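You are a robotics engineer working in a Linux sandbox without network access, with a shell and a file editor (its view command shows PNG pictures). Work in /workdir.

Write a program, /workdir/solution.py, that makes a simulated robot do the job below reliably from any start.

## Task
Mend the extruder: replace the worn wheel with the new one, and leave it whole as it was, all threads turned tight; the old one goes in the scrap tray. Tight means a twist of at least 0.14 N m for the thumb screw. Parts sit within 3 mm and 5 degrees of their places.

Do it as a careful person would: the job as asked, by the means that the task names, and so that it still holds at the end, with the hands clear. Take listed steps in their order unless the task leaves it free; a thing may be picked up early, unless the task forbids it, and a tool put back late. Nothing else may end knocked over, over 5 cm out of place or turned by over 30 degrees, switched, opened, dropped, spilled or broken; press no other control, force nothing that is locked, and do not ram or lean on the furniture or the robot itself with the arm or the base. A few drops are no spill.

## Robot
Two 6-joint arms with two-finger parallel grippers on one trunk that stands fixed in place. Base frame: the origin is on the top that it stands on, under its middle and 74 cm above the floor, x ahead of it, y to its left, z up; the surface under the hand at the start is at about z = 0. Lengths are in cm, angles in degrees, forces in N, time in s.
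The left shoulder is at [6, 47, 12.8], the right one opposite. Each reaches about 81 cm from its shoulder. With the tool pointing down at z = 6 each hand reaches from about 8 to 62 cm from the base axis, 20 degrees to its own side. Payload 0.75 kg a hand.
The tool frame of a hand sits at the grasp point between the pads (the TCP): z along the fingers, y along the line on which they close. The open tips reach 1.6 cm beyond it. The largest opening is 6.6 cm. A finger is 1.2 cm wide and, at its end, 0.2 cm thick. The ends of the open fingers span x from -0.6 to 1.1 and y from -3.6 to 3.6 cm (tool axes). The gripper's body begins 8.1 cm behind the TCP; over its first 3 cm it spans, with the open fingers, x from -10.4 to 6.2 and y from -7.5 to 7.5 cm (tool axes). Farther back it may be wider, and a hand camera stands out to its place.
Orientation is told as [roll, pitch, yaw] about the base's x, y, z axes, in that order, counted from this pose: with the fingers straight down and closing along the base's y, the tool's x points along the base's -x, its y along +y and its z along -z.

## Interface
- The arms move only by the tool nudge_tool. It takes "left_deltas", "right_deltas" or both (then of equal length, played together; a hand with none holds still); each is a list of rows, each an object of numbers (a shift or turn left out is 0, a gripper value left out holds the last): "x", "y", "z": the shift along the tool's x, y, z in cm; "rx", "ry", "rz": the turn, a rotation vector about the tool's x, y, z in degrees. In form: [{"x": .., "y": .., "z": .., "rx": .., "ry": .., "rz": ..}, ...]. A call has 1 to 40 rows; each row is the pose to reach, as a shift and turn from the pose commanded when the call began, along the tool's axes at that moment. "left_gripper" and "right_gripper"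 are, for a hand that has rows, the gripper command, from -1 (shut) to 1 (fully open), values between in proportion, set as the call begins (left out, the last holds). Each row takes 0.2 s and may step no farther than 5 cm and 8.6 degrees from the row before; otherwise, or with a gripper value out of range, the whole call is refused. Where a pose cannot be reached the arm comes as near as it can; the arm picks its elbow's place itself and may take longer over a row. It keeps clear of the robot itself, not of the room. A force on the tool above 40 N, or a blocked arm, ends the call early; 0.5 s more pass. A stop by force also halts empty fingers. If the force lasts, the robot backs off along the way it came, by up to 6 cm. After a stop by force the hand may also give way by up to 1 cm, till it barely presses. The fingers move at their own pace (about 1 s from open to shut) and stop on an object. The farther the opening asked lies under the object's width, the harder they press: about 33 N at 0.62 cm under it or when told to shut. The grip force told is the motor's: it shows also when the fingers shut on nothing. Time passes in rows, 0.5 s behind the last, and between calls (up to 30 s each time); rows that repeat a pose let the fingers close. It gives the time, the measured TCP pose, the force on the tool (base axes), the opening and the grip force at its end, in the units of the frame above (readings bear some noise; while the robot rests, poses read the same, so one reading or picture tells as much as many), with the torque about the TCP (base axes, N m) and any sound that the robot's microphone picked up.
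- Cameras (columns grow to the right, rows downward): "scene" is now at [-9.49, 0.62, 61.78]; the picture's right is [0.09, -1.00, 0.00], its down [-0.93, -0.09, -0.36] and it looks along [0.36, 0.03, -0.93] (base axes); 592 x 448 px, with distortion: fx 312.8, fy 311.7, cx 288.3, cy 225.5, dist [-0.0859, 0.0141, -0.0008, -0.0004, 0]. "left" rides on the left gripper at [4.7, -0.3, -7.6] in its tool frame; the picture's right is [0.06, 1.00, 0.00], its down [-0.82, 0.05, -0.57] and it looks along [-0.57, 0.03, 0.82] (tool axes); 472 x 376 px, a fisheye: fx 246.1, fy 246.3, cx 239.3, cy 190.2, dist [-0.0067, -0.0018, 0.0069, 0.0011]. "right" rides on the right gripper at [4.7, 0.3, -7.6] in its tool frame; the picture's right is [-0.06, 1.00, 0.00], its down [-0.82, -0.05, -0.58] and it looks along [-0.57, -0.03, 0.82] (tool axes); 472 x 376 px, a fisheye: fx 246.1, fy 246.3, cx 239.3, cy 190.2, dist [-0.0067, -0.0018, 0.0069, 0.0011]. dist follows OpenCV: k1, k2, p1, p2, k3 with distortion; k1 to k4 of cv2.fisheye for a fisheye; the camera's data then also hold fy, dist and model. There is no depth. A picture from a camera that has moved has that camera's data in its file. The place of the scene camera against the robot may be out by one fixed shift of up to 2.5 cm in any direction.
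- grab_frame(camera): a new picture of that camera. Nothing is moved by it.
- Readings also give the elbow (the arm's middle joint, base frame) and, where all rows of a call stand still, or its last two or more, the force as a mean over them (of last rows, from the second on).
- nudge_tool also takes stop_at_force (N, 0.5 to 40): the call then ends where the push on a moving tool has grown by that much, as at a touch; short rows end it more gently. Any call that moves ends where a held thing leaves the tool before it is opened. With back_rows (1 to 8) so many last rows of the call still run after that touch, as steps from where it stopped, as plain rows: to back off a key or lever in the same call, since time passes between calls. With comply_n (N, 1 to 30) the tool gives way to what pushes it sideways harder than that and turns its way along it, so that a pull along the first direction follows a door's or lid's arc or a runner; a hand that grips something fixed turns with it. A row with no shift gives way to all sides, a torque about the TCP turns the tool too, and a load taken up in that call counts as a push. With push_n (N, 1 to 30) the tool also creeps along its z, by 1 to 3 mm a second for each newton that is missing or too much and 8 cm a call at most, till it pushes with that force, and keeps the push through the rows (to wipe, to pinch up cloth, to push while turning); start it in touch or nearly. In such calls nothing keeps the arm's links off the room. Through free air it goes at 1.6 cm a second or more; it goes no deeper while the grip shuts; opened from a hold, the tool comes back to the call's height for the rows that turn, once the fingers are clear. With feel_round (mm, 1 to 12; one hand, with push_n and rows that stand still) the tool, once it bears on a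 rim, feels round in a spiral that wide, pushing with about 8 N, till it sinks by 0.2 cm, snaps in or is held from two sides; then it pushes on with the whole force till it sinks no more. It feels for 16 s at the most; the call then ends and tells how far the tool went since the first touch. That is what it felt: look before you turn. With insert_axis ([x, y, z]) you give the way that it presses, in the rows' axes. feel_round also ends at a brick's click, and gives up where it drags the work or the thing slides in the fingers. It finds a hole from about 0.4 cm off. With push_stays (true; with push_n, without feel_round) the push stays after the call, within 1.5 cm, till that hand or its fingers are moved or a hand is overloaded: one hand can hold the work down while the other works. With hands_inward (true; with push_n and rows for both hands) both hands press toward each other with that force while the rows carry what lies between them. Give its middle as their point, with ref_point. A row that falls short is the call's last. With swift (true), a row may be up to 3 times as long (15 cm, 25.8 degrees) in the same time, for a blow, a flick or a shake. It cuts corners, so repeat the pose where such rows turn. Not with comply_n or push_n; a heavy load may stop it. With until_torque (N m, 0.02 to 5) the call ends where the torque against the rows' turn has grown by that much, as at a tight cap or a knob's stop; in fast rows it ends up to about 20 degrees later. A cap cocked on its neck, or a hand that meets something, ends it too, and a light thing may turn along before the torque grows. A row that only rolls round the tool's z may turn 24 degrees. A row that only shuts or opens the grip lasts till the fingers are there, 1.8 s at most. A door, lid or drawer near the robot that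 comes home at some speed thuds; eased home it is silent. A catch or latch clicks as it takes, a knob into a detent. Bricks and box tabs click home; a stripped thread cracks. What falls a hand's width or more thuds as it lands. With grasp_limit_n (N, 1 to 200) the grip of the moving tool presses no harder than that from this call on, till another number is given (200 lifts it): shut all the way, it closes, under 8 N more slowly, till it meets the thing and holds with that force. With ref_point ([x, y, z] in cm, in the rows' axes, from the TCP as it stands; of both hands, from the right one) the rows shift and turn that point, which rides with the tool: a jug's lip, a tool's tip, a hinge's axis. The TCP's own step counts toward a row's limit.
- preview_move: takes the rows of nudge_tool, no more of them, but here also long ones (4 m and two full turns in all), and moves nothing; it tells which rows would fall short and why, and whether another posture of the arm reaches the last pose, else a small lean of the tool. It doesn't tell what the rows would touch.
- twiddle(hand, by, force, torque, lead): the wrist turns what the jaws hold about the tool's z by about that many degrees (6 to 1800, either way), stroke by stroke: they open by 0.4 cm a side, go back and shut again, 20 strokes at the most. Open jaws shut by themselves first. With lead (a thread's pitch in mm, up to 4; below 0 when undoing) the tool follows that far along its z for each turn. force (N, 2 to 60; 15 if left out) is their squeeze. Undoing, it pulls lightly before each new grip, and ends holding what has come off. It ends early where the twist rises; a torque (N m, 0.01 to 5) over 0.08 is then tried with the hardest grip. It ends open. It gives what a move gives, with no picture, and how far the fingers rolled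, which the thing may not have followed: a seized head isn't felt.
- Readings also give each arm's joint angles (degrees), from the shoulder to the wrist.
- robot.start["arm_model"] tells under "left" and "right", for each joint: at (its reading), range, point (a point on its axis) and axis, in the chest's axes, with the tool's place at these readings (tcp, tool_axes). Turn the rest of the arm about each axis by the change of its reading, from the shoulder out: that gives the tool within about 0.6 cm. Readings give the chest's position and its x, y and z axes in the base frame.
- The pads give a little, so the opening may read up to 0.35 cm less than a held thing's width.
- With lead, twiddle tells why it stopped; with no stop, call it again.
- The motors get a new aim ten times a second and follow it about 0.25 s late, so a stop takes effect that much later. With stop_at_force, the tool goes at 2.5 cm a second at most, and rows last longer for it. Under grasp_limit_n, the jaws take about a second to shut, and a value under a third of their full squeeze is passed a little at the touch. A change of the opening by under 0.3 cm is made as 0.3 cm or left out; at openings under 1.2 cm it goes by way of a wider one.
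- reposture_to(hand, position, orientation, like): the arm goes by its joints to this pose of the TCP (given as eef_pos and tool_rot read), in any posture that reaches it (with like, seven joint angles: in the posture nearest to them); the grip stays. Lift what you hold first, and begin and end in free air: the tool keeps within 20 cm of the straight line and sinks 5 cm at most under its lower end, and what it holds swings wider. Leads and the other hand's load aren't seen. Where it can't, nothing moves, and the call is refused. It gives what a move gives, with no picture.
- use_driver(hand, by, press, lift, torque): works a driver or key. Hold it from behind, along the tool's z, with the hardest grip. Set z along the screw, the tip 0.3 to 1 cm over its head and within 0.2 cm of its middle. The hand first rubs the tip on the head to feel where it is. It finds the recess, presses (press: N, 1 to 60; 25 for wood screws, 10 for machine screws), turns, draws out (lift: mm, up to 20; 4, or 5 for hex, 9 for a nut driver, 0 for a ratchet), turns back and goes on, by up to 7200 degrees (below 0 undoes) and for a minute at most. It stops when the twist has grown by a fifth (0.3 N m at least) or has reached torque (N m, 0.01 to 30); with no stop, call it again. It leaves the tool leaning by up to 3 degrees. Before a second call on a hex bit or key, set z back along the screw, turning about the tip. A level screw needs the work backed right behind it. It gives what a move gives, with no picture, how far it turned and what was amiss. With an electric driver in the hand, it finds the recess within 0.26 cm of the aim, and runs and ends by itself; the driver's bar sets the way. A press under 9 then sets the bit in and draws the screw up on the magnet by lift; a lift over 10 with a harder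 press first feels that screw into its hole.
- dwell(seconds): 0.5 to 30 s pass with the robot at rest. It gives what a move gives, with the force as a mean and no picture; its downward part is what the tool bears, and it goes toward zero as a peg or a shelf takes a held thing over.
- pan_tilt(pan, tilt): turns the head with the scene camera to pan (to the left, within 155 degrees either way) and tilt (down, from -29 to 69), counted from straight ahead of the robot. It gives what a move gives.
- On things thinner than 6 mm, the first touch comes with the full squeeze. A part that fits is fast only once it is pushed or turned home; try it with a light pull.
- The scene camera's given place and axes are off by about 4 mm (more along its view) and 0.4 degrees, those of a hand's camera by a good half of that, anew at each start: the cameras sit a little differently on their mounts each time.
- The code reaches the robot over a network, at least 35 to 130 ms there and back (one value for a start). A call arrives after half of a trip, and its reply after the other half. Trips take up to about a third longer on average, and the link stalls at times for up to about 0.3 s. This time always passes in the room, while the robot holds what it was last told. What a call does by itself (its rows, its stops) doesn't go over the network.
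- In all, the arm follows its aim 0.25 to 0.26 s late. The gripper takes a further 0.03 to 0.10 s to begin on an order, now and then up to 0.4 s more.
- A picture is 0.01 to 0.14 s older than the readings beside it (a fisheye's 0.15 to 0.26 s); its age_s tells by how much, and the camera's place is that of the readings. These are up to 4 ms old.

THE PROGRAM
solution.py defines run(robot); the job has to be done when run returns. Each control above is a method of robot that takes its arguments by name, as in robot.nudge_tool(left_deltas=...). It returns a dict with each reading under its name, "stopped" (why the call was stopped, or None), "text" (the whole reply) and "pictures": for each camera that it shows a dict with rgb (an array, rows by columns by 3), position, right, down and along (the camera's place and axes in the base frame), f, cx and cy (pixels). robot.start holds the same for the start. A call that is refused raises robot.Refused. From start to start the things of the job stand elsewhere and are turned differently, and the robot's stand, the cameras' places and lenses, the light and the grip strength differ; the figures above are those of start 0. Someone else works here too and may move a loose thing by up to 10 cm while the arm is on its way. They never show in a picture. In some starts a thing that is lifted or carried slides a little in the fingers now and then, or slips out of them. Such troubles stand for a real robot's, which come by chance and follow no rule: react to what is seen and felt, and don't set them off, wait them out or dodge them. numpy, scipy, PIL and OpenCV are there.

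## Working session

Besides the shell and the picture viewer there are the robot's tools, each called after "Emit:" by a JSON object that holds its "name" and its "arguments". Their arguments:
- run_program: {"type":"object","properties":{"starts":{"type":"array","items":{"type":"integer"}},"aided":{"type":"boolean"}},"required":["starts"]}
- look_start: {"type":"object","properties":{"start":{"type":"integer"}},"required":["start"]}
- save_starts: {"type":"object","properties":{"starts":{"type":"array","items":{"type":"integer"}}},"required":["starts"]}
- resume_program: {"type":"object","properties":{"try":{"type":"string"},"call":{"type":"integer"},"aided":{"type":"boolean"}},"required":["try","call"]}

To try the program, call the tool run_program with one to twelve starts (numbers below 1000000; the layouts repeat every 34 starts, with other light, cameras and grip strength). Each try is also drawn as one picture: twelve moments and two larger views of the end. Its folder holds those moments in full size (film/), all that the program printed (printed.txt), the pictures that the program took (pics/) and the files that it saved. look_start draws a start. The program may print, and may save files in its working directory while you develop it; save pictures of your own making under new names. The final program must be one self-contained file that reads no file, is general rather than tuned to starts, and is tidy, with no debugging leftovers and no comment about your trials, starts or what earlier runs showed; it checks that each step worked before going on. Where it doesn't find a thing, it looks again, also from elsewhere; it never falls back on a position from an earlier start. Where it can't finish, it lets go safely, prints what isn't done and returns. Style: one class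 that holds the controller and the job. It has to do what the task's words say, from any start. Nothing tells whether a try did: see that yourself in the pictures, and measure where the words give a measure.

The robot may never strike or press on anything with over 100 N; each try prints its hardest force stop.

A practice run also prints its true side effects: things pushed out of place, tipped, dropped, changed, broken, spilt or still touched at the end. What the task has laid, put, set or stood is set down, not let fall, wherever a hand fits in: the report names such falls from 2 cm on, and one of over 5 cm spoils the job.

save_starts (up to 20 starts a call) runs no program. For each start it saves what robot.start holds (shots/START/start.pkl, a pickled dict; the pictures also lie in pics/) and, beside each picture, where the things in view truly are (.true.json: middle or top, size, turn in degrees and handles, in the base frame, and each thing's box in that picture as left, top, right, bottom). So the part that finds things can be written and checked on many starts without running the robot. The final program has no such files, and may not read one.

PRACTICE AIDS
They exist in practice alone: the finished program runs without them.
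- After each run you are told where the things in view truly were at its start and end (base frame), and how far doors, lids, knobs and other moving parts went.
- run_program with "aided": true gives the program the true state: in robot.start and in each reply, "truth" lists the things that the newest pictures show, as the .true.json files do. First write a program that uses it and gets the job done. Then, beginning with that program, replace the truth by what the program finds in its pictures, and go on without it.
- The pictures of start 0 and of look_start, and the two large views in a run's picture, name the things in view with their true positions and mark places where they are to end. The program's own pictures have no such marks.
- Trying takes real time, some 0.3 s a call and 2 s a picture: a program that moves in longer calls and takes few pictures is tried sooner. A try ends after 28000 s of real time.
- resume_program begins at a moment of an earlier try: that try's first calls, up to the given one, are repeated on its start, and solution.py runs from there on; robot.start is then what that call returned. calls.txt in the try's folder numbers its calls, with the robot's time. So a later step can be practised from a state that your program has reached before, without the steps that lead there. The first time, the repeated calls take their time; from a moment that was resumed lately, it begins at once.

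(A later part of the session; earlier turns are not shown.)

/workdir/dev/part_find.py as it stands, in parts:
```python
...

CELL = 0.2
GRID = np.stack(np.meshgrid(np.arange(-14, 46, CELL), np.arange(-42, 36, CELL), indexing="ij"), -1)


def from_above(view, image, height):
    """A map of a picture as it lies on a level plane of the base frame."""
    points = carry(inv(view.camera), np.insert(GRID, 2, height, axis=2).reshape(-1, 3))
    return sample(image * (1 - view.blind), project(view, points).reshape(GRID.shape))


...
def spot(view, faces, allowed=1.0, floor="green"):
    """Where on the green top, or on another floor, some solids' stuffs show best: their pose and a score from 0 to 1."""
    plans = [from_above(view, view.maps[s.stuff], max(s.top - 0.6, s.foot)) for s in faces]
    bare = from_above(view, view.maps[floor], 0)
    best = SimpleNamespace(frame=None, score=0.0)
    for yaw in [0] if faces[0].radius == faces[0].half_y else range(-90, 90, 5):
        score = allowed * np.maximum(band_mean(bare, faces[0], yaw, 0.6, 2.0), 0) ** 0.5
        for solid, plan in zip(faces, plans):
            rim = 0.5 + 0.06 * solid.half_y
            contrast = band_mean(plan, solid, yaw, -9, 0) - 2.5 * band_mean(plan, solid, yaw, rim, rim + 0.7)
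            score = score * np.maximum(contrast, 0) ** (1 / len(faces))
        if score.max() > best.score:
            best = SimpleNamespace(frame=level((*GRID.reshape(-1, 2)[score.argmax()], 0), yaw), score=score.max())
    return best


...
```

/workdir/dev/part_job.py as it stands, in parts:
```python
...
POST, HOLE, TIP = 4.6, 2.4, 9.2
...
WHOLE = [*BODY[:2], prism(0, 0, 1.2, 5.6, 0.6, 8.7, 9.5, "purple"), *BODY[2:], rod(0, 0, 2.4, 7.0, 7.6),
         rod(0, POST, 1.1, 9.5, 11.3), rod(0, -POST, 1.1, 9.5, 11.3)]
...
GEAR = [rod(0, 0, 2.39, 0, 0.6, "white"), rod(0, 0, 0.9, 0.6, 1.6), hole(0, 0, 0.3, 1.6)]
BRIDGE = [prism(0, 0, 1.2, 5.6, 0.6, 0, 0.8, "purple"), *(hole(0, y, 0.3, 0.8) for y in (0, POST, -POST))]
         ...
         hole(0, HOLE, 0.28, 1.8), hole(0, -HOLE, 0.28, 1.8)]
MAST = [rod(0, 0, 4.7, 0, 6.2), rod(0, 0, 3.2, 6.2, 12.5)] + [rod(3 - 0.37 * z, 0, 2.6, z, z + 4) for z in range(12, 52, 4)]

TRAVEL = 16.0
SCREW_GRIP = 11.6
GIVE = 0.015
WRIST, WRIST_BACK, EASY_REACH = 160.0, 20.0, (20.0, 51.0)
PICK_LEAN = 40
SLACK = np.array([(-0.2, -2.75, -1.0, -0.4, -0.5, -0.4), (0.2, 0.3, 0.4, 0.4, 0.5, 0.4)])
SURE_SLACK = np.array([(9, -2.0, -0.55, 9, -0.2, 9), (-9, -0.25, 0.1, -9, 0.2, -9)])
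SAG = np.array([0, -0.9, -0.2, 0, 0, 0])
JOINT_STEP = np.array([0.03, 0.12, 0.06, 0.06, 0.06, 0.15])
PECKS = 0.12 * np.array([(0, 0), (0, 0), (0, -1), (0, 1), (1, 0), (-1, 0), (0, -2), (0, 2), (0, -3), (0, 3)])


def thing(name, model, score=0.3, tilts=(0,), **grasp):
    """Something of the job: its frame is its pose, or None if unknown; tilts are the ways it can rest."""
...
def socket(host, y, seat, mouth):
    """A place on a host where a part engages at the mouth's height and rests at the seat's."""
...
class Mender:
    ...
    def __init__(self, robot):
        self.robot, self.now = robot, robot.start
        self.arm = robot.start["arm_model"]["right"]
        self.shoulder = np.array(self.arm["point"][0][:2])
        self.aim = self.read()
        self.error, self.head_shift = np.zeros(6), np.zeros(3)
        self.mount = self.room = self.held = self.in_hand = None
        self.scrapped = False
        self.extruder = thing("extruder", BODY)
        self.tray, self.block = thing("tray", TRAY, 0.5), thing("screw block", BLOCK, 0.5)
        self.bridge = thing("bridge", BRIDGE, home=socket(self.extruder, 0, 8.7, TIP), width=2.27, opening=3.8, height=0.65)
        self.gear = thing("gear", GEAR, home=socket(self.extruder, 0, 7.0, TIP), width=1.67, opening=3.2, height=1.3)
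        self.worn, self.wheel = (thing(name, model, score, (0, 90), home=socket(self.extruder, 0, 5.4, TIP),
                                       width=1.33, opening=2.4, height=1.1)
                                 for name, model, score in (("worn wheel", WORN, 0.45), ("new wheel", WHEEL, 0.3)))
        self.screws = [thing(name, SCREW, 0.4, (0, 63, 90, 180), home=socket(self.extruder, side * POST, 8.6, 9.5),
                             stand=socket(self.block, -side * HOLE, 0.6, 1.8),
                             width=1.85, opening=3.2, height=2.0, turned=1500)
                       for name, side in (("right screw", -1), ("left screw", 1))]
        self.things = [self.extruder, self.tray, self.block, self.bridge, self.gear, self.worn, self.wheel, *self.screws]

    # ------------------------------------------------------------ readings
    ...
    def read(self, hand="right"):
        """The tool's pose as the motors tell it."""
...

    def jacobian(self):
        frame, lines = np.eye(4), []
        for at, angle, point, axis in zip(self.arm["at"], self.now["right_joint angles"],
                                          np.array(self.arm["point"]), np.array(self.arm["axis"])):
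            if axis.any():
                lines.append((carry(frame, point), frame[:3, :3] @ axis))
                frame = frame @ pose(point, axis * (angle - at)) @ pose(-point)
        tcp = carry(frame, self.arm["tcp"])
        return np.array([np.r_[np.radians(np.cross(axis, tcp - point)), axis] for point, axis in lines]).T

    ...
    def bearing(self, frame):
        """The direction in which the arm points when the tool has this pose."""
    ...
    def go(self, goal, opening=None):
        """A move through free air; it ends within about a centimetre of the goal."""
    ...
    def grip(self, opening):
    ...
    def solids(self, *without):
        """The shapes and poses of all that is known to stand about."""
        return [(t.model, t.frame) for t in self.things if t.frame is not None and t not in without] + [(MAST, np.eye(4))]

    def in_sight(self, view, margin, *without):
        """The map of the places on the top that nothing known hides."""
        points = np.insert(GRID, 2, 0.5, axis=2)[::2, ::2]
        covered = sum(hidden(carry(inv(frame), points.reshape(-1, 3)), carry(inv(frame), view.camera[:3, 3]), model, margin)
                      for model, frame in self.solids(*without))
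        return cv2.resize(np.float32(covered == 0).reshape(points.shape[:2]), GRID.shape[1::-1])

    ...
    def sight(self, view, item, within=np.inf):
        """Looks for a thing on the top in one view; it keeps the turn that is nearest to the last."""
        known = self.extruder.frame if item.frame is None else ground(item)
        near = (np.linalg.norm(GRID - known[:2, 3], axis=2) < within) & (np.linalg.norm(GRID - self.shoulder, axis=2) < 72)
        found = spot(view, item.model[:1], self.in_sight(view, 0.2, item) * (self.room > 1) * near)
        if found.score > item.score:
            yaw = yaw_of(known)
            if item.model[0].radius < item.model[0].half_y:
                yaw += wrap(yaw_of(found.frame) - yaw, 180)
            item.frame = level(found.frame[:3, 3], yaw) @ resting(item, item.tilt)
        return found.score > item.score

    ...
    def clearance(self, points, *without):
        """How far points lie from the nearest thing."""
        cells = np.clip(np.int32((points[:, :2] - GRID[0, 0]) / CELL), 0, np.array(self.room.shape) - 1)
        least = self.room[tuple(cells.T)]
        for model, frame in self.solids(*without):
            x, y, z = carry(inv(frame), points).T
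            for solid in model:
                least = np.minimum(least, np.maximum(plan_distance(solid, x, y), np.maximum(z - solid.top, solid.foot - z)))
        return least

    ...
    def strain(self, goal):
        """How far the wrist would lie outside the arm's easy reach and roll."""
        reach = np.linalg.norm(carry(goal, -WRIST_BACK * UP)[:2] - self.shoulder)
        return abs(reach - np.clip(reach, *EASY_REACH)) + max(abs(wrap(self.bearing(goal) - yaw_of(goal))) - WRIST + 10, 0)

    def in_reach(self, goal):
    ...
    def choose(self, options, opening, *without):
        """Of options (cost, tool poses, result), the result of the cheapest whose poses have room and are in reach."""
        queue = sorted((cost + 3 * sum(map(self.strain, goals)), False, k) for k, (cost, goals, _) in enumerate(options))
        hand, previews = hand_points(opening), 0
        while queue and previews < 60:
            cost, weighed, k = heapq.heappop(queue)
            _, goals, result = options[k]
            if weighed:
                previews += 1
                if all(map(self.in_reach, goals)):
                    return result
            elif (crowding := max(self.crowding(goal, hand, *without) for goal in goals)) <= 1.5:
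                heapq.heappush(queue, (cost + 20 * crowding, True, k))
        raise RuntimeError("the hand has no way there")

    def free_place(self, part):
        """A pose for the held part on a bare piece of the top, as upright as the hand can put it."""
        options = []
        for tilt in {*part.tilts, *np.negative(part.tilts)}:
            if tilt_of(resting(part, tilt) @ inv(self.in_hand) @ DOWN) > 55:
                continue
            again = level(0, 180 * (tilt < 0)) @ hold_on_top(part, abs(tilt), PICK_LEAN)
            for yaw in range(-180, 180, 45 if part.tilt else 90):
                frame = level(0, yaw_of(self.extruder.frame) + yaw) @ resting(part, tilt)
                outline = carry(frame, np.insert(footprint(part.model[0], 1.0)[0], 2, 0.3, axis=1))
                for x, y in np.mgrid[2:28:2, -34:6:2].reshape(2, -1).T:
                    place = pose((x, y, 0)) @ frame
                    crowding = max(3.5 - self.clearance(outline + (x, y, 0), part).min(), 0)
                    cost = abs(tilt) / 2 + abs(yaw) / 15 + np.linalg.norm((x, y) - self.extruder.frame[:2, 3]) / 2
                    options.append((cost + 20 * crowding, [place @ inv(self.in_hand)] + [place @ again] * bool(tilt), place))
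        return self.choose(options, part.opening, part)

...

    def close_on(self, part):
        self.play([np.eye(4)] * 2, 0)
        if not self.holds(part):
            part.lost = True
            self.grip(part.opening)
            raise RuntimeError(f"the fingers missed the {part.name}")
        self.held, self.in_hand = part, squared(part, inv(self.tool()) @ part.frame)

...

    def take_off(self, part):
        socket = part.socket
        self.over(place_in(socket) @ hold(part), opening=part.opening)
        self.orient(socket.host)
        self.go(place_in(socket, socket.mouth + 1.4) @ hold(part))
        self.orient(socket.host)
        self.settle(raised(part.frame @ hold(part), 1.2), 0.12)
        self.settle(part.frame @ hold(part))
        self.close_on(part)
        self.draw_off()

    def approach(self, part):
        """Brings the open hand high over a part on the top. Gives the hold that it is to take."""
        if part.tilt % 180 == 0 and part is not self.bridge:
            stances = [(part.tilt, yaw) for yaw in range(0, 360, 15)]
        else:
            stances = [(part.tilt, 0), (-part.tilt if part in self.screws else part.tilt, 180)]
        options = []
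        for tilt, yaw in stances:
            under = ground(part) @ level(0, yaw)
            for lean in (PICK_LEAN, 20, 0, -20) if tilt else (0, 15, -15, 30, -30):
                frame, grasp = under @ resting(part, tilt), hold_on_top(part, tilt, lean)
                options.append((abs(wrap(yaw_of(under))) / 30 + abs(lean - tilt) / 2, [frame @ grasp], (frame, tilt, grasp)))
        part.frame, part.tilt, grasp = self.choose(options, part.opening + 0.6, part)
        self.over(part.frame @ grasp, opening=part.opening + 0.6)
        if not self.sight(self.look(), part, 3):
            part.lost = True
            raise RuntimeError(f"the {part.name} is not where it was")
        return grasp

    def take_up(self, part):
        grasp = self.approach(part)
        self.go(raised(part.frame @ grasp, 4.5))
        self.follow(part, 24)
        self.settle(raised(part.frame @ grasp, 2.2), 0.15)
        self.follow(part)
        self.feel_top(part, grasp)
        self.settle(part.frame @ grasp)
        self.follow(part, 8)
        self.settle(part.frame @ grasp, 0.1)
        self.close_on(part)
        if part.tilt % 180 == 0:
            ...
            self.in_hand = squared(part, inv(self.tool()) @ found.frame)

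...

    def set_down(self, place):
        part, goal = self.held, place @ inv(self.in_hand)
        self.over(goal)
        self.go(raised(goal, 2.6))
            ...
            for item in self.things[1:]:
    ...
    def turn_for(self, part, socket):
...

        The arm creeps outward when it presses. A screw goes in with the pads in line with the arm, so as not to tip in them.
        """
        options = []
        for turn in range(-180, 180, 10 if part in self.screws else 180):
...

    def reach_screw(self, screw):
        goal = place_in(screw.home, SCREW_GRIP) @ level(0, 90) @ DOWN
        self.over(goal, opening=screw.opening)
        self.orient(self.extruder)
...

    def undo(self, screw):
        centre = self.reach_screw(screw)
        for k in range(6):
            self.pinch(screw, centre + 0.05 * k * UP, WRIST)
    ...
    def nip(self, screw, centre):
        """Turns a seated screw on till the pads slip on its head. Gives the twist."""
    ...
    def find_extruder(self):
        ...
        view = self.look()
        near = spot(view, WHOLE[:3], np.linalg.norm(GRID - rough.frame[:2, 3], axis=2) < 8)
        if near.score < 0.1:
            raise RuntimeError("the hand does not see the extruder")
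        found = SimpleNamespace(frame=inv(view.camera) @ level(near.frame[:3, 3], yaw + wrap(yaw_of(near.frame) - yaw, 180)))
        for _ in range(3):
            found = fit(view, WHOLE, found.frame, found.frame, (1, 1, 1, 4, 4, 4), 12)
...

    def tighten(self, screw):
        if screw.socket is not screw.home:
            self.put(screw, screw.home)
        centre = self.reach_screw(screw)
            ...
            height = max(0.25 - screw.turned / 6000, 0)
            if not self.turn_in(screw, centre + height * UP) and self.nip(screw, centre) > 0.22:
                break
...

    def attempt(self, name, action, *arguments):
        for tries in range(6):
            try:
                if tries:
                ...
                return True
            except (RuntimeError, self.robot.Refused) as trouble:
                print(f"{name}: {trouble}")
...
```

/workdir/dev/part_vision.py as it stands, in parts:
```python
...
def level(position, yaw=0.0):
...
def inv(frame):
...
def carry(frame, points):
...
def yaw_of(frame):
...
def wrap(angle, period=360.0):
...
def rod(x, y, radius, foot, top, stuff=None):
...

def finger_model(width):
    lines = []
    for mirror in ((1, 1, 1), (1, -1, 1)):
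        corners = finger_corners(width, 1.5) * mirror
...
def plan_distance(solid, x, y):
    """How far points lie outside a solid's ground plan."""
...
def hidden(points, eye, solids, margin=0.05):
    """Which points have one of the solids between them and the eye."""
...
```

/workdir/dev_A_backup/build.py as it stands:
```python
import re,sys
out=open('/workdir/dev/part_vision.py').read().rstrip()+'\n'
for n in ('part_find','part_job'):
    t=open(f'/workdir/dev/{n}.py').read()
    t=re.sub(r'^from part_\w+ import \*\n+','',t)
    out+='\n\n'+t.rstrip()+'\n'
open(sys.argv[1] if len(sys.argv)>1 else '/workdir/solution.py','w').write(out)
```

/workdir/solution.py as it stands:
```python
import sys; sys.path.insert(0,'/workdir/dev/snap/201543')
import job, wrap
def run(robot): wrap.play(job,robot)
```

```bash
cd /workdir; cp dev/part_job.py /tmp/part_job_042.py; python3 - <<'E'
def edit(p,pairs):
    t=open(p).read()
    for a,b in pairs:
        assert t.count(a)==1,a
        t=t.replace(a,b)
    open(p,'w').write(t)
edit('dev/part_find.py',[('''"""Where on the green top, or on another floor, some solids' stuffs show best: their pose and a score from 0 to 1."""''',
 '''"""Where on a floor some solids' stuffs show best: their pose and a score from 0 to 1."""'''),
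 ('CELL = 0.2\n','# ---------------------------------------------------------------- plans of the top\n\nCELL = 0.2\n')])
edit('dev/part_vision.py',[('def finger_model(width):\n','def finger_model(width):\n    """The edges of both fingers\' ends that the hand camera sees."""\n')])
edit('dev/part_job.py',[
('''MAST = [rod(0, 0, 4.7, 0, 6.2), rod(0, 0, 3.2, 6.2, 12.5)] + [rod(3 - 0.37 * z, 0, 2.6, z, z + 4) for z in range(12, 52, 4)]''',
 '''MAST = [rod(0, 0, 4.7, 0, 6.2), rod(0, 0, 3.2, 6.2, 12.5),
        *(rod(3 - 0.37 * z, 0, 2.6, z, z + 4) for z in range(12, 52, 4))]'''),
('''TRAVEL = 16.0
SCREW_GRIP = 11.6
GIVE = 0.015
WRIST, WRIST_BACK, EASY_REACH = 160.0, 20.0, (20.0, 51.0)
PICK_LEAN = 40
SLACK =''','''TRAVEL = 16.0              # height of the tool between places
SCREW_GRIP = 11.6          # height of the tool on the head of a tight screw
TIGHT = 0.22               # twist in N m that has to be felt: the 0.14 asked for, and the wrist's friction
GIVE = 0.015               # cm that a part in its socket yields to each newton from the side
PICK_LEAN = 40             # lean of the hand to take up a part that lies on its side
WRIST = 160.0              # roll of the wrist to either side
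WRIST_BACK = 20.0          # from the tool back to the wrist
EASY_REACH = (20.0, 51.0)  # from the shoulder out to the wrist

# For each joint: how far its command can lead it, how far it has to lead before the joint moves,
# how far it leads at rest, and the least step worth taking.
SLACK ='''),
('''JOINT_STEP = np.array([0.03, 0.12, 0.06, 0.06, 0.06, 0.15])
''','''JOINT_STEP = np.array([0.03, 0.12, 0.06, 0.06, 0.06, 0.15])

# Where, beside a socket's mouth, a part is tried in turn.
'''),
('''self.nip(screw, centre) > 0.22:''','''self.nip(screw, centre) > TIGHT:'''),
('''        self.bridge = thing("bridge", BRIDGE, home=socket(self.extruder, 0, 8.7, TIP), width=2.27, opening=3.8, height=0.65)
        self.gear = thing("gear", GEAR, home=socket(self.extruder, 0, 7.0, TIP), width=1.67, opening=3.2, height=1.3)
''','''        self.bridge = thing("bridge", BRIDGE, home=socket(self.extruder, 0, 8.7, TIP),
                            width=2.27, opening=3.8, height=0.65)
        self.gear = thing("gear", GEAR, home=socket(self.extruder, 0, 7.0, TIP),
                          width=1.67, opening=3.2, height=1.3)
'''),
('''        self.things = [self.extruder, self.tray, self.block, self.bridge, self.gear, self.worn, self.wheel, *self.screws]''',
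 '''        self.things = [self.extruder, self.tray, self.block,
                       self.bridge, self.gear, self.worn, self.wheel, *self.screws]'''),
('''        return [(t.model, t.frame) for t in self.things if t.frame is not None and t not in without] + [(MAST, np.eye(4))]''',
 '''        known = [(item.model, item.frame) for item in self.things if item.frame is not None and item not in without]
        return known + [(MAST, np.eye(4))]'''),
('''        points = np.insert(GRID, 2, 0.5, axis=2)[::2, ::2]
        covered = sum(hidden(carry(inv(frame), points.reshape(-1, 3)), carry(inv(frame), view.camera[:3, 3]), model, margin)
''','''        points, eye = np.insert(GRID, 2, 0.5, axis=2)[::2, ::2], view.camera[:3, 3]
        covered = sum(hidden(carry(inv(frame), points.reshape(-1, 3)), carry(inv(frame), eye), model, margin)
'''),
('''        near = (np.linalg.norm(GRID - known[:2, 3], axis=2) < within) & (np.linalg.norm(GRID - self.shoulder, axis=2) < 72)
''','''        near = around(known[:2, 3], within) & around(self.shoulder, 72)
'''),
('''spot(view, WHOLE[:3], np.linalg.norm(GRID - rough.frame[:2, 3], axis=2) < 8)''','''spot(view, WHOLE[:3], around(rough.frame[:2, 3], 8))'''),
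('''                least = np.minimum(least, np.maximum(plan_distance(solid, x, y), np.maximum(z - solid.top, solid.foot - z)))
''','''                beyond = np.maximum(z - solid.top, solid.foot - z)
                least = np.minimum(least, np.maximum(plan_distance(solid, x, y), beyond))
'''),
('''        return abs(reach - np.clip(reach, *EASY_REACH)) + max(abs(wrap(self.bearing(goal) - yaw_of(goal))) - WRIST + 10, 0)
''','''        roll = abs(wrap(self.bearing(goal) - yaw_of(goal)))
        return abs(reach - np.clip(reach, *EASY_REACH)) + max(roll - WRIST + 10, 0)
'''),
('''        queue = sorted((cost + 3 * sum(map(self.strain, goals)), False, k) for k, (cost, goals, _) in enumerate(options))
''','''        queue = sorted((cost + 3 * sum(map(self.strain, goals)), False, k)
                       for k, (cost, goals, _) in enumerate(options))
'''),
('''                    options.append((cost + 20 * crowding, [place @ inv(self.in_hand)] + [place @ again] * bool(tilt), place))
''','''                    goals = [place @ inv(self.in_hand)] + [place @ again] * bool(tilt)
                    options.append((cost + 20 * crowding, goals, place))
'''),
('''                options.append((abs(wrap(yaw_of(under))) / 30 + abs(lean - tilt) / 2, [frame @ grasp], (frame, tilt, grasp)))
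''','''                cost = abs(wrap(yaw_of(under))) / 30 + abs(lean - tilt) / 2
                options.append((cost, [frame @ grasp], (frame, tilt, grasp)))
'''),
('''        The arm creeps outward when it presses. A screw goes in with the pads in line with the arm, so as not to tip in them.
''','''        The arm creeps outward when it presses. A screw goes in with the pads in line with the arm,
        so that it does not tip in them.
'''),
('''        found = SimpleNamespace(frame=inv(view.camera) @ level(near.frame[:3, 3], yaw + wrap(yaw_of(near.frame) - yaw, 180)))
''','''        start = level(near.frame[:3, 3], yaw + wrap(yaw_of(near.frame) - yaw, 180))
        found = SimpleNamespace(frame=inv(view.camera) @ start)
'''),
('    def jacobian(self):\n','    def jacobian(self):\n        """How the tool shifts and turns for a degree of each of the six joints."""\n'),
('    def close_on(self, part):\n','    def close_on(self, part):\n        """Shuts the fingers on a part and checks by their opening that they hold it."""\n'),
('    def take_off(self, part):\n','    def take_off(self, part):\n        """Takes a part out of its socket."""\n'),
('    def take_up(self, part):\n','    def take_up(self, part):\n        """Takes a part up from the top, looking at it again at each stage of the way down."""\n'),
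('    def set_down(self, place):\n','    def set_down(self, place):\n        """Lowers the held part till something bears it, and lets it go."""\n'),
('    def reach_screw(self, screw):\n','    def reach_screw(self, screw):\n        """Brings the open hand round the head of a screw in the extruder. Gives the place to grip."""\n'),
('    def undo(self, screw):\n','    def undo(self, screw):\n        """Turns a screw out of its thread and leaves it standing in the bridge."""\n'),
('    def tighten(self, screw):\n','    def tighten(self, screw):\n        """Turns a screw in till it is tight; that has to take about as many turns as its thread has."""\n'),
('''    def attempt(self, name, action, *arguments):
''','''    def attempt(self, name, action, *arguments):
        """Does a step of the job, recovering and trying again after trouble. Gives False if it stays undone."""
'''),
('except (RuntimeError, self.robot.Refused) as trouble:','except Exception as trouble:'),
])
edit('dev/part_find.py',[('def from_above(','''def around(centre, radius):
    """The map of the places within a radius of a point."""
    return np.linalg.norm(GRID - centre, axis=2) < radius


def from_above(''')])
E
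python3 dev/build.py; awk 'length>120' solution.py; python3 -c "import ast;ast.parse(open('solution.py').read())"; wc solution.py; grep -n -i -E "start [0-9]|trial|debug|truth|open\(|pickle|runs?\b" solution.py; sed -n 322,352p solution.py; sed -n 388,432p solution.py
```

```text
 1340  7960 65612 solution.py
4:degrees off the truth, so the hand's pose is taken from the extruder's outline in its camera.
591:        """Runs rows; a stop or the loss of the held part is trouble."""
1339:def run(robot):
        for scale in (1.0, 0.6, 0.35, 0.25):
            miss = (offset - slopes @ step) / max(scale * reach, 0.5)
            weight = clear / (1 + miss**2) ** 2 / np.clip(reach / 2, 1, 4) ** 2
            step = np.linalg.solve(slopes.T @ (slopes * weight[:, None]) + np.diag(spread**-2),
                                   slopes.T @ (weight * offset) - x / spread**2)
        x = x + step
    close = clear & (np.abs(offset - slopes @ step) < 1)
    return SimpleNamespace(frame=place(x), share=close.mean(), count=int(close.sum()))


# ---------------------------------------------------------------- plans of the top

CELL = 0.2
GRID = np.stack(np.meshgrid(np.arange(-14, 46, CELL), np.arange(-42, 36, CELL), indexing="ij"), -1)


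def around(centre, radius):
    """The map of the places within a radius of a point."""
    return np.linalg.norm(GRID - centre, axis=2) < radius


def from_above(view, image, height):
    """A map of a picture as it lies on a level plane of the base frame."""
    points = carry(inv(view.camera), np.insert(GRID, 2, height, axis=2).reshape(-1, 3))
    return sample(image * (1 - view.blind), project(view, points).reshape(GRID.shape))


def band_mean(plan, solid, yaw, inner, outer):
    """For each place, the mean of a plan over a band round a solid that stands there."""
    n = int((np.hypot(solid.half_x, solid.half_y) + outer) / CELL) + 1
    x, y = np.mgrid[-n:n + 1, -n:n + 1] * CELL
    image = cv2.getRectSubPix(view.maps[model[0].stuff] * (1 - view.blind), (size + 60, size + 60), middle)
    likeness = cv2.matchTemplate(image, cv2.getRectSubPix(stencil, (size, size), middle), cv2.TM_CCORR_NORMED)
    _, best, _, at = cv2.minMaxLoc(likeness)
    shift = np.linalg.solve((beside - middle).T, np.array(at) - 30)
    return best, pose((*shift, 0)) @ frame


# ---------------------------------------------------------------- the things and the robot

POST, HOLE, TIP = 4.6, 2.4, 9.2
BODY = [prism(0, 0, 4.5, 7.0, 0.05, 0, 0.7, "wood"), prism(0, 0, 2.914, 5.62, 0.6, 4.55, 5.4, "yellow"),
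        prism(0, 0, 2.2, 5.2, 0.3, 0.7, 4.55), prism(0, 0, 4.3, 1.35, 0.1, 5.4, 6.6), rod(0, 0, 0.27, 5.4, 9.25),
        rod(0, POST, 0.6, 5.4, 8.7), rod(0, -POST, 0.6, 5.4, 8.7), hole(0, POST, 0.27, 8.7), hole(0, -POST, 0.27, 8.7)]
WHOLE = [*BODY[:2], prism(0, 0, 1.2, 5.6, 0.6, 8.7, 9.5, "purple"), *BODY[2:], rod(0, 0, 2.4, 7.0, 7.6),
         rod(0, POST, 1.1, 9.5, 11.3), rod(0, -POST, 1.1, 9.5, 11.3)]
WHEEL = [rod(0, 0, 0.72, 0.08, 1.52, "brass"), hole(0, 0, 0.3, 1.52)]
WORN = [rod(0, 0, 0.72, 0.08, 1.52, "dull")]
WHEEL_IN_HAND = [rod(0, 0, 0.72, 0.08, 1.52, "dark")]
GEAR = [rod(0, 0, 2.39, 0, 0.6, "white"), rod(0, 0, 0.9, 0.6, 1.6), hole(0, 0, 0.3, 1.6)]
BRIDGE = [prism(0, 0, 1.2, 5.6, 0.6, 0, 0.8, "purple"), *(hole(0, y, 0.3, 0.8) for y in (0, POST, -POST))]
SCREW = [rod(0, 0, radius, foot, top, "steel") for radius, foot, top in
         ((0.95, 1.5, 2.55), (0.48, 1.2, 1.5), (0.22, 0, 1.2), (0.95, 1.5, 1.5), (0.95, 2.55, 2.55))]
TRAY = [prism(0, 0, 4.5, 6.0, 1.0, 0, 2.5, "red")]
BLOCK = [prism(0, 0, 2.222, 4.622, 0.45, 1.8, 1.8, "pine"), prism(0, 0, 2.2, 4.6, 0.43, 0, 1.8),
         hole(0, HOLE, 0.28, 1.8), hole(0, -HOLE, 0.28, 1.8)]
MAST = [rod(0, 0, 4.7, 0, 6.2), rod(0, 0, 3.2, 6.2, 12.5),
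        *(rod(3 - 0.37 * z, 0, 2.6, z, z + 4) for z in range(12, 52, 4))]

TRAVEL = 16.0              # height of the tool between places
SCREW_GRIP = 11.6          # height of the tool on the head of a tight screw
TIGHT = 0.22               # twist in N m that has to be felt: the 0.14 asked for, and the wrist's friction
GIVE = 0.015               # cm that a part in its socket yields to each newton from the side
PICK_LEAN = 40             # lean of the hand to take up a part that lies on its side
WRIST = 160.0              # roll of the wrist to either side
WRIST_BACK = 20.0          # from the tool back to the wrist
EASY_REACH = (20.0, 51.0)  # from the shoulder out to the wrist

# For each joint: how far its command can lead it, how far it has to lead before the joint moves,
# how far it leads at rest, and the least step worth taking.
SLACK = np.array([(-0.2, -2.75, -1.0, -0.4, -0.5, -0.4), (0.2, 0.3, 0.4, 0.4, 0.5, 0.4)])
SURE_SLACK = np.array([(9, -2.0, -0.55, 9, -0.2, 9), (-9, -0.25, 0.1, -9, 0.2, -9)])
SAG = np.array([0, -0.9, -0.2, 0, 0, 0])
JOINT_STEP = np.array([0.03, 0.12, 0.06, 0.06, 0.06, 0.15])

# Where, beside a socket's mouth, a part is tried in turn.
```

Emit:
{"name": "run_program", "arguments": {"starts": [129,130,131,132,133,134,135,136,137,138,139,140]}}

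```text
start 129: the program ran to its end; ended at 813 s after 713 calls; force stops 0; side effects: none; picture: runs/043_start129/film.png
truly, at the start (base frame, cm): new wheel middle [8.1, 5.2, 0.8], turned -44.0 degrees; reduction gear middle [12.0, -6.0, 7.8], turned -90.0 degrees; extruder bridge middle [12.0, -6.0, 9.1], turned -90.0 degrees; thumb screw middle [12.0, -1.4, 9.6], turned -90.0 degrees; thumb screw middle [12.0, -10.6, 9.6], turned -90.0 degrees; scrap top [12.0, 14.0, 0.4], turned -90.0 degrees; leaflet middle [42.1, -32.0, 13.3], turned 90.0 degrees; leaflet middle [38.6, 25.0, 13.3], turned -99.0 degrees; screw block middle [18.0, -24.0, 0.9], turned -90.0 degrees; scrap tray middle [12.0, 14.0, 1.3], turned -90.0 degrees; thick ball bearing middle [66.5, -18.5, 0.4], turned 90.0 degrees; thumb nut middle [64.0, -29.5, 0.7], turned 90.0 degrees
truly, at the end (base frame, cm): new wheel middle [12.0, -6.0, 6.2], turned -21.0 degrees; reduction gear middle [12.0, -6.0, 7.8], turned -91.0 degrees; extruder bridge middle [12.0, -6.0, 9.1], turned -90.0 degrees; thumb screw middle [12.0, -1.4, 9.6], turned 102.0 degrees; thumb screw middle [12.0, -10.6, 9.6], turned 130.0 degrees; worn wheel middle [11.8, 14.8, 1.2], turned -89.0 degrees; scrap top [12.0, 14.1, 0.4], turned -90.0 degrees; leaflet middle [42.1, -32.0, 13.3], turned 90.0 degrees; screw block middle [17.8, -24.3, 0.9], turned -91.0 degrees; leaflet middle [38.6, 25.0, 13.3], turned -99.0 degrees
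The extruder is mended.

start 130: the program ran to its end; ended at 814 s after 686 calls; force stops 0; side effects: none; picture: runs/043_start130/film.png
truly, at the start (base frame, cm): new wheel middle [18.0, 3.1, 0.8], turned 171.0 degrees; reduction gear middle [12.0, -6.0, 7.8], turned -90.0 degrees; extruder bridge middle [12.0, -6.0, 9.1], turned -90.0 degrees; thumb screw middle [12.0, -1.4, 9.6], turned -90.0 degrees; thumb screw middle [12.0, -10.6, 9.6], turned -90.0 degrees; scrap top [12.0, 14.0, 0.4], turned -90.0 degrees; leaflet middle [31.1, 23.5, 13.3], turned -90.0 degrees; leaflet middle [42.1, -32.0, 13.3], turned 90.0 degrees; screw block middle [18.0, -24.0, 0.9], turned -90.0 degrees; scrap tray middle [12.0, 14.0, 1.3], turned -90.0 degrees; thick ball bearing middle [66.5, -18.5, 0.4], turned 90.0 degrees
truly, at the end (base frame, cm): new wheel middle [12.0, -6.0, 6.2], turned 171.0 degrees; reduction gear middle [12.0, -6.0, 7.8], turned -89.0 degrees; extruder bridge middle [12.0, -6.0, 9.1], turned -90.0 degrees; thumb screw middle [12.0, -1.4, 9.6], turned -53.0 degrees; thumb screw middle [12.0, -10.6, 9.6], turned 148.0 degrees; worn wheel middle [11.9, 12.4, 1.2], turned -91.0 degrees; scrap top [11.9, 13.9, 0.4], turned -90.0 degrees; leaflet middle [42.1, -32.0, 13.3], turned 90.0 degrees; screw block middle [17.9, -24.2, 0.9], turned -90.0 degrees; leaflet middle [31.1, 23.5, 13.3], turned -90.0 degrees
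The extruder is mended.

start 131: the program ran to its end; ended at 806 s after 699 calls; force stops 0; side effects: none; picture: runs/043_start131/film.png
truly, at the start (base frame, cm): new wheel middle [20.4, -6.6, 0.8], turned -167.0 degrees; reduction gear middle [12.0, -6.0, 7.8], turned -90.0 degrees; extruder bridge middle [12.0, -6.0, 9.1], turned -90.0 degrees; thumb screw middle [12.0, -1.4, 9.6], turned -90.0 degrees; thumb screw middle [12.0, -10.6, 9.6], turned -90.0 degrees; scrap top [12.0, 14.0, 0.4], turned -90.0 degrees; leaflet middle [38.1, 16.1, 13.3], turned -105.0 degrees; leaflet middle [42.1, -32.0, 13.3], turned 90.0 degrees; screw block middle [18.0, -24.0, 0.9], turned -90.0 degrees; scrap tray middle [12.0, 14.0, 1.3], turned -90.0 degrees
truly, at the end (base frame, cm): new wheel middle [12.0, -6.0, 6.2], turned 102.0 degrees; reduction gear middle [12.0, -6.0, 7.8], turned -18.0 degrees; extruder bridge middle [12.0, -6.0, 9.1], turned -90.0 degrees; thumb screw middle [12.0, -1.4, 9.6], turned -28.0 degrees; thumb screw middle [12.0, -10.6, 9.6], turned 155.0 degrees; worn wheel middle [11.6, 12.4, 1.2], turned -90.0 degrees; scrap top [12.0, 13.6, 0.4], turned -90.0 degrees; leaflet middle [42.1, -32.0, 13.3], turned 90.0 degrees; screw block middle [18.0, -23.6, 0.9], turned -92.0 degrees; leaflet middle [38.1, 16.1, 13.3], turned -105.0 degrees
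The extruder is mended.

start 132: the program ran to its end; ended at 867 s after 765 calls; force stops 0; side effects: none; picture: runs/043_start132/film.png
truly, at the start (base frame, cm): new wheel middle [9.8, 5.1, 0.8], turned 178.0 degrees; reduction gear middle [12.0, -6.0, 7.8], turned -90.0 degrees; extruder bridge middle [12.0, -6.0, 9.1], turned -90.0 degrees; thumb screw middle [12.0, -1.4, 9.6], turned -90.0 degrees; thumb screw middle [12.0, -10.6, 9.6], turned -90.0 degrees; scrap top [12.0, 14.0, 0.4], turned -90.0 degrees; leaflet middle [36.5, 16.3, 13.3], turned -90.0 degrees; leaflet middle [42.1, -32.0, 13.3], turned 90.0 degrees; screw block middle [18.0, -24.0, 0.9], turned -90.0 degrees; scrap tray middle [12.0, 14.0, 1.3], turned -90.0 degrees
truly, at the end (base frame, cm): reduction gear middle [12.0, -6.0, 7.8], turned -29.0 degrees; extruder bridge middle [12.0, -6.0, 9.1], turned -90.0 degrees; thumb screw middle [12.0, -1.4, 9.6], turned -111.0 degrees; thumb screw middle [12.0, -10.6, 9.6], turned 142.0 degrees; worn wheel middle [12.0, 12.9, 1.2], turned -95.0 degrees; scrap top [11.9, 14.0, 0.4], turned -90.0 degrees; leaflet middle [42.1, -32.0, 13.3], turned 90.0 degrees; screw block middle [18.4, -23.3, 0.9], turned -89.0 degrees; leaflet middle [36.5, 16.3, 13.3], turned -90.0 degrees
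The extruder is mended.

start 133: the program ran to its end; ended at 879 s after 720 calls; force stops 0; side effects: none; picture: runs/043_start133/film.png
truly, at the start (base frame, cm): new wheel middle [-0.6, -29.0, 0.8], turned 11.0 degrees; reduction gear middle [12.0, -6.0, 7.8], turned -90.0 degrees; extruder bridge middle [12.0, -6.0, 9.1], turned -90.0 degrees; thumb screw middle [12.0, -1.4, 9.6], turned -90.0 degrees; thumb screw middle [12.0, -10.6, 9.6], turned -90.0 degrees; scrap top [15.6, 7.7, 0.4], turned -107.0 degrees; leaflet middle [42.1, -32.0, 13.3], turned 90.0 degrees; leaflet middle [34.7, 22.6, 13.3], turned -91.0 degrees; screw block middle [18.0, -24.0, 0.9], turned -90.0 degrees
truly, at the end (base frame, cm): reduction gear middle [12.0, -6.0, 7.8], turned -77.0 degrees; extruder bridge middle [12.0, -6.0, 9.1], turned -90.0 degrees; thumb screw middle [12.0, -1.4, 9.6], turned -46.0 degrees; thumb screw middle [12.0, -10.6, 9.6], turned 138.0 degrees; worn wheel middle [15.7, 8.4, 1.2], turned -92.0 degrees; scrap top [15.6, 7.8, 0.4], turned -107.0 degrees; leaflet middle [42.1, -32.0, 13.3], turned 90.0 degrees; screw block middle [18.0, -23.7, 0.9], turned -91.0 degrees; leaflet middle [34.7, 22.6, 13.3], turned -91.0 degrees
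The extruder is mended.

start 134: the simulator could not run this start; take another

start 135: the simulator could not run this start; take another

start 136: the program ran to its end; ended at 762 s after 657 calls; force stops 0; side effects: none; picture: runs/043_start136/film.png
truly, at the start (base frame, cm): new wheel middle [11.5, -21.0, 0.8], turned -167.0 degrees; reduction gear middle [12.0, -6.0, 7.8], turned -90.0 degrees; extruder bridge middle [12.0, -6.0, 9.1], turned -90.0 degrees; thumb screw middle [12.0, -1.4, 9.6], turned -90.0 degrees; thumb screw middle [12.0, -10.6, 9.6], turned -90.0 degrees; worn wheel middle [12.0, -6.0, 6.2], turned -90.0 degrees; scrap top [12.0, 14.0, 0.4], turned -90.0 degrees; leaflet middle [42.1, -32.0, 13.3], turned 90.0 degrees; leaflet middle [33.6, 23.3, 13.3], turned -95.0 degrees; screw block middle [18.0, -24.0, 0.9], turned -90.0 degrees; thumb nut middle [64.0, -34.5, 0.7], turned 90.0 degrees; thumb nut middle [64.0, -29.5, 0.7], turned 90.0 degrees
truly, at the end (base frame, cm): reduction gear middle [12.0, -6.0, 7.8], turned -90.0 degrees; extruder bridge middle [12.0, -6.0, 9.1], turned -90.0 degrees; thumb screw middle [12.0, -1.4, 9.6], turned -49.0 degrees; thumb screw middle [12.0, -10.6, 9.6], turned 143.0 degrees; worn wheel middle [12.0, 12.6, 1.2], turned -90.0 degrees; scrap top [12.0, 13.9, 0.4], turned -90.0 degrees; leaflet middle [42.1, -32.0, 13.3], turned 90.0 degrees; screw block middle [17.8, -23.8, 0.9], turned -90.0 degrees; leaflet middle [33.6, 23.3, 13.3], turned -95.0 degrees
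The extruder is mended.

start 137: the program ran to its end; ended at 762 s after 669 calls; force stops 0; side effects: none; picture: runs/043_start137/film.png
truly, at the start (base frame, cm): new wheel middle [5.5, -21.0, 0.8], turned 63.0 degrees; reduction gear middle [12.0, -6.0, 7.8], turned -90.0 degrees; extruder bridge middle [12.0, -6.0, 9.1], turned -90.0 degrees; thumb screw middle [12.0, -1.4, 9.6], turned -90.0 degrees; thumb screw middle [12.0, -10.6, 9.6], turned -90.0 degrees; scrap top [16.5, 5.8, 0.4], turned 177.0 degrees; leaflet middle [42.1, -32.0, 13.3], turned 90.0 degrees; screw block middle [18.0, -24.0, 0.9], turned -90.0 degrees; leaflet middle [41.5, 16.1, 13.3], turned -84.0 degrees
truly, at the end (base frame, cm): reduction gear middle [12.0, -6.0, 7.8], turned -90.0 degrees; extruder bridge middle [12.0, -6.0, 9.1], turned -90.0 degrees; thumb screw middle [12.0, -1.4, 9.6], turned 139.0 degrees; thumb screw middle [12.0, -10.6, 9.6], turned 116.0 degrees; worn wheel middle [16.6, 6.4, 1.2], turned -88.0 degrees; scrap top [16.5, 5.9, 0.4], turned 177.0 degrees; screw block middle [18.3, -23.9, 0.9], turned -90.0 degrees; leaflet middle [42.1, -32.0, 13.3], turned 90.0 degrees; leaflet middle [41.5, 16.1, 13.3], turned -84.0 degrees
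The extruder is mended.

start 138: the program ran to its end; ended at 797 s after 686 calls; force stops 0; side effects: none; picture: runs/043_start138/film.png
truly, at the start (base frame, cm): new wheel middle [5.2, -17.0, 0.8], turned -164.0 degrees; reduction gear middle [12.0, -6.0, 7.8], turned -90.0 degrees; extruder bridge middle [12.0, -6.0, 9.1], turned -90.0 degrees; thumb screw middle [12.0, -1.4, 9.6], turned -90.0 degrees; thumb screw middle [12.0, -10.6, 9.6], turned -90.0 degrees; scrap top [12.0, 14.0, 0.4], turned -90.0 degrees; leaflet middle [42.1, -32.0, 13.3], turned 90.0 degrees; screw block middle [18.0, -24.0, 0.9], turned -90.0 degrees; leaflet middle [42.1, 14.6, 13.3], turned -83.0 degrees; thumb nut middle [64.0, -34.5, 0.7], turned 90.0 degrees; thumb nut middle [64.0, -29.5, 0.7], turned 90.0 degrees; thumb nut middle [64.0, -24.5, 0.7], turned 90.0 degrees
truly, at the end (base frame, cm): reduction gear middle [12.0, -6.0, 7.8], turned -77.0 degrees; extruder bridge middle [12.0, -6.0, 9.1], turned -90.0 degrees; thumb screw middle [12.0, -1.4, 9.6], turned 120.0 degrees; thumb screw middle [12.0, -10.6, 9.6], turned 134.0 degrees; worn wheel middle [12.1, 15.0, 1.2], turned -89.0 degrees; scrap top [11.9, 14.1, 0.4], turned -90.0 degrees; screw block middle [18.1, -23.6, 0.9], turned -91.0 degrees; leaflet middle [42.1, -32.0, 13.3], turned 90.0 degrees; leaflet middle [42.1, 14.6, 13.3], turned -83.0 degrees
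The extruder is mended.

start 139: the program ran to its end; ended at 791 s after 686 calls; force stops 0; side effects: none; picture: runs/043_start139/film.png
truly, at the start (base frame, cm): new wheel middle [12.0, -16.5, 0.8], turned -86.0 degrees; reduction gear middle [12.0, -6.0, 7.8], turned -90.0 degrees; extruder bridge middle [12.0, -6.0, 9.1], turned -90.0 degrees; thumb screw middle [12.0, -1.4, 9.6], turned -90.0 degrees; thumb screw middle [12.0, -10.6, 9.6], turned -90.0 degrees; scrap top [12.0, 14.0, 0.4], turned -90.0 degrees; leaflet middle [42.1, -32.0, 13.3], turned 90.0 degrees; leaflet middle [32.3, 21.8, 13.3], turned -85.0 degrees; screw block middle [18.0, -24.0, 0.9], turned -90.0 degrees; thumb nut middle [64.0, -34.5, 0.7], turned 90.0 degrees; thumb nut middle [64.0, -29.5, 0.7], turned 90.0 degrees
truly, at the end (base frame, cm): reduction gear middle [12.0, -6.0, 7.8], turned -89.0 degrees; extruder bridge middle [12.0, -6.0, 9.1], turned -90.0 degrees; thumb screw middle [12.0, -1.4, 9.6], turned -46.0 degrees; thumb screw middle [12.0, -10.6, 9.6], turned 140.0 degrees; worn wheel middle [12.0, 12.6, 1.2], turned -92.0 degrees; scrap top [11.8, 13.6, 0.4], turned -90.0 degrees; leaflet middle [42.1, -32.0, 13.3], turned 90.0 degrees; screw block middle [18.2, -23.7, 0.9], turned -90.0 degrees; leaflet middle [32.3, 21.8, 13.3], turned -85.0 degrees
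The extruder is mended.

start 140: the program ran to its end; ended at 788 s after 685 calls; force stops 0; side effects: none; picture: runs/043_start140/film.png
truly, at the start (base frame, cm): new wheel middle [3.2, -20.0, 0.8], turned -137.0 degrees; reduction gear middle [12.0, -6.0, 7.8], turned -90.0 degrees; extruder bridge middle [12.0, -6.0, 9.1], turned -90.0 degrees; thumb screw middle [12.0, -1.4, 9.6], turned -90.0 degrees; thumb screw middle [12.0, -10.6, 9.6], turned -90.0 degrees; scrap top [12.0, 14.0, 0.4], turned -90.0 degrees; leaflet middle [42.1, -32.0, 13.3], turned 90.0 degrees; leaflet middle [33.7, 19.1, 13.3], turned -85.0 degrees; screw block middle [18.0, -24.0, 0.9], turned -90.0 degrees; thumb nut middle [64.0, -34.5, 0.7], turned 90.0 degrees; thumb nut middle [64.0, -29.5, 0.7], turned 90.0 degrees
truly, at the end (base frame, cm): reduction gear middle [12.0, -6.0, 7.8], turned -18.0 degrees; extruder bridge middle [12.0, -6.0, 9.1], turned -90.0 degrees; thumb screw middle [12.0, -1.4, 9.6], turned -34.0 degrees; thumb screw middle [12.0, -10.6, 9.6], turned 176.0 degrees; worn wheel middle [11.9, 14.9, 1.2], turned -91.0 degrees; scrap top [11.8, 14.0, 0.4], turned -90.0 degrees; leaflet middle [42.1, -32.0, 13.3], turned 90.0 degrees; screw block middle [17.8, -24.4, 0.9], turned -90.0 degrees; leaflet middle [33.7, 19.1, 13.3], turned -85.0 degrees
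The extruder is mended.
```

```bash
cd /workdir; ls -d runs/043*; for d in runs/043_start134 runs/043_start135 runs/039_start105; do ls $d 2>&1 | head; done; cat runs/043_start*/printed.txt | sort | uniq -c; ls runs/043_start140/film; cmp solution.py runs/043_start140/solution.py && echo same; cp solution.py dev/safe_043.py
python3 - <<'E'
import cv2,glob,numpy as np
ims=[]
for d in sorted(glob.glob('/workdir/runs/043_start*')):
    f=sorted(glob.glob(d+'/film/*'))
    if not f: continue
    im=cv2.imread(d+'/film.png')[600:1000,55:585]
    cv2.putText(im,d[-3:],(5,390),0,1,(255,255,255),2); ims.append(im)
while len(ims)%4: ims.append(0*ims[0])
cv2.imwrite('/tmp/ends.png',np.vstack([np.hstack(ims[i:i+4]) for i in range(0,len(ims),4)]))
E
```

```text
runs/043_start129
runs/043_start130
runs/043_start131
runs/043_start132
runs/043_start133
runs/043_start136
runs/043_start137
runs/043_start138
runs/043_start139
runs/043_start140
ls: cannot access 'runs/043_start134': No such file or directory
ls: cannot access 'runs/043_start135': No such file or directory
ls: cannot access 'runs/039_start105': No such file or directory
     10 The extruder is mended.
00_0s.png
01_25s.png
02_59s.png
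03_96s.png
04_136s.png
05_191s.png
06_267s.png
07_367s.png
08_504s.png
09_588s.png
10_689s.png
11_788s.png
same
```

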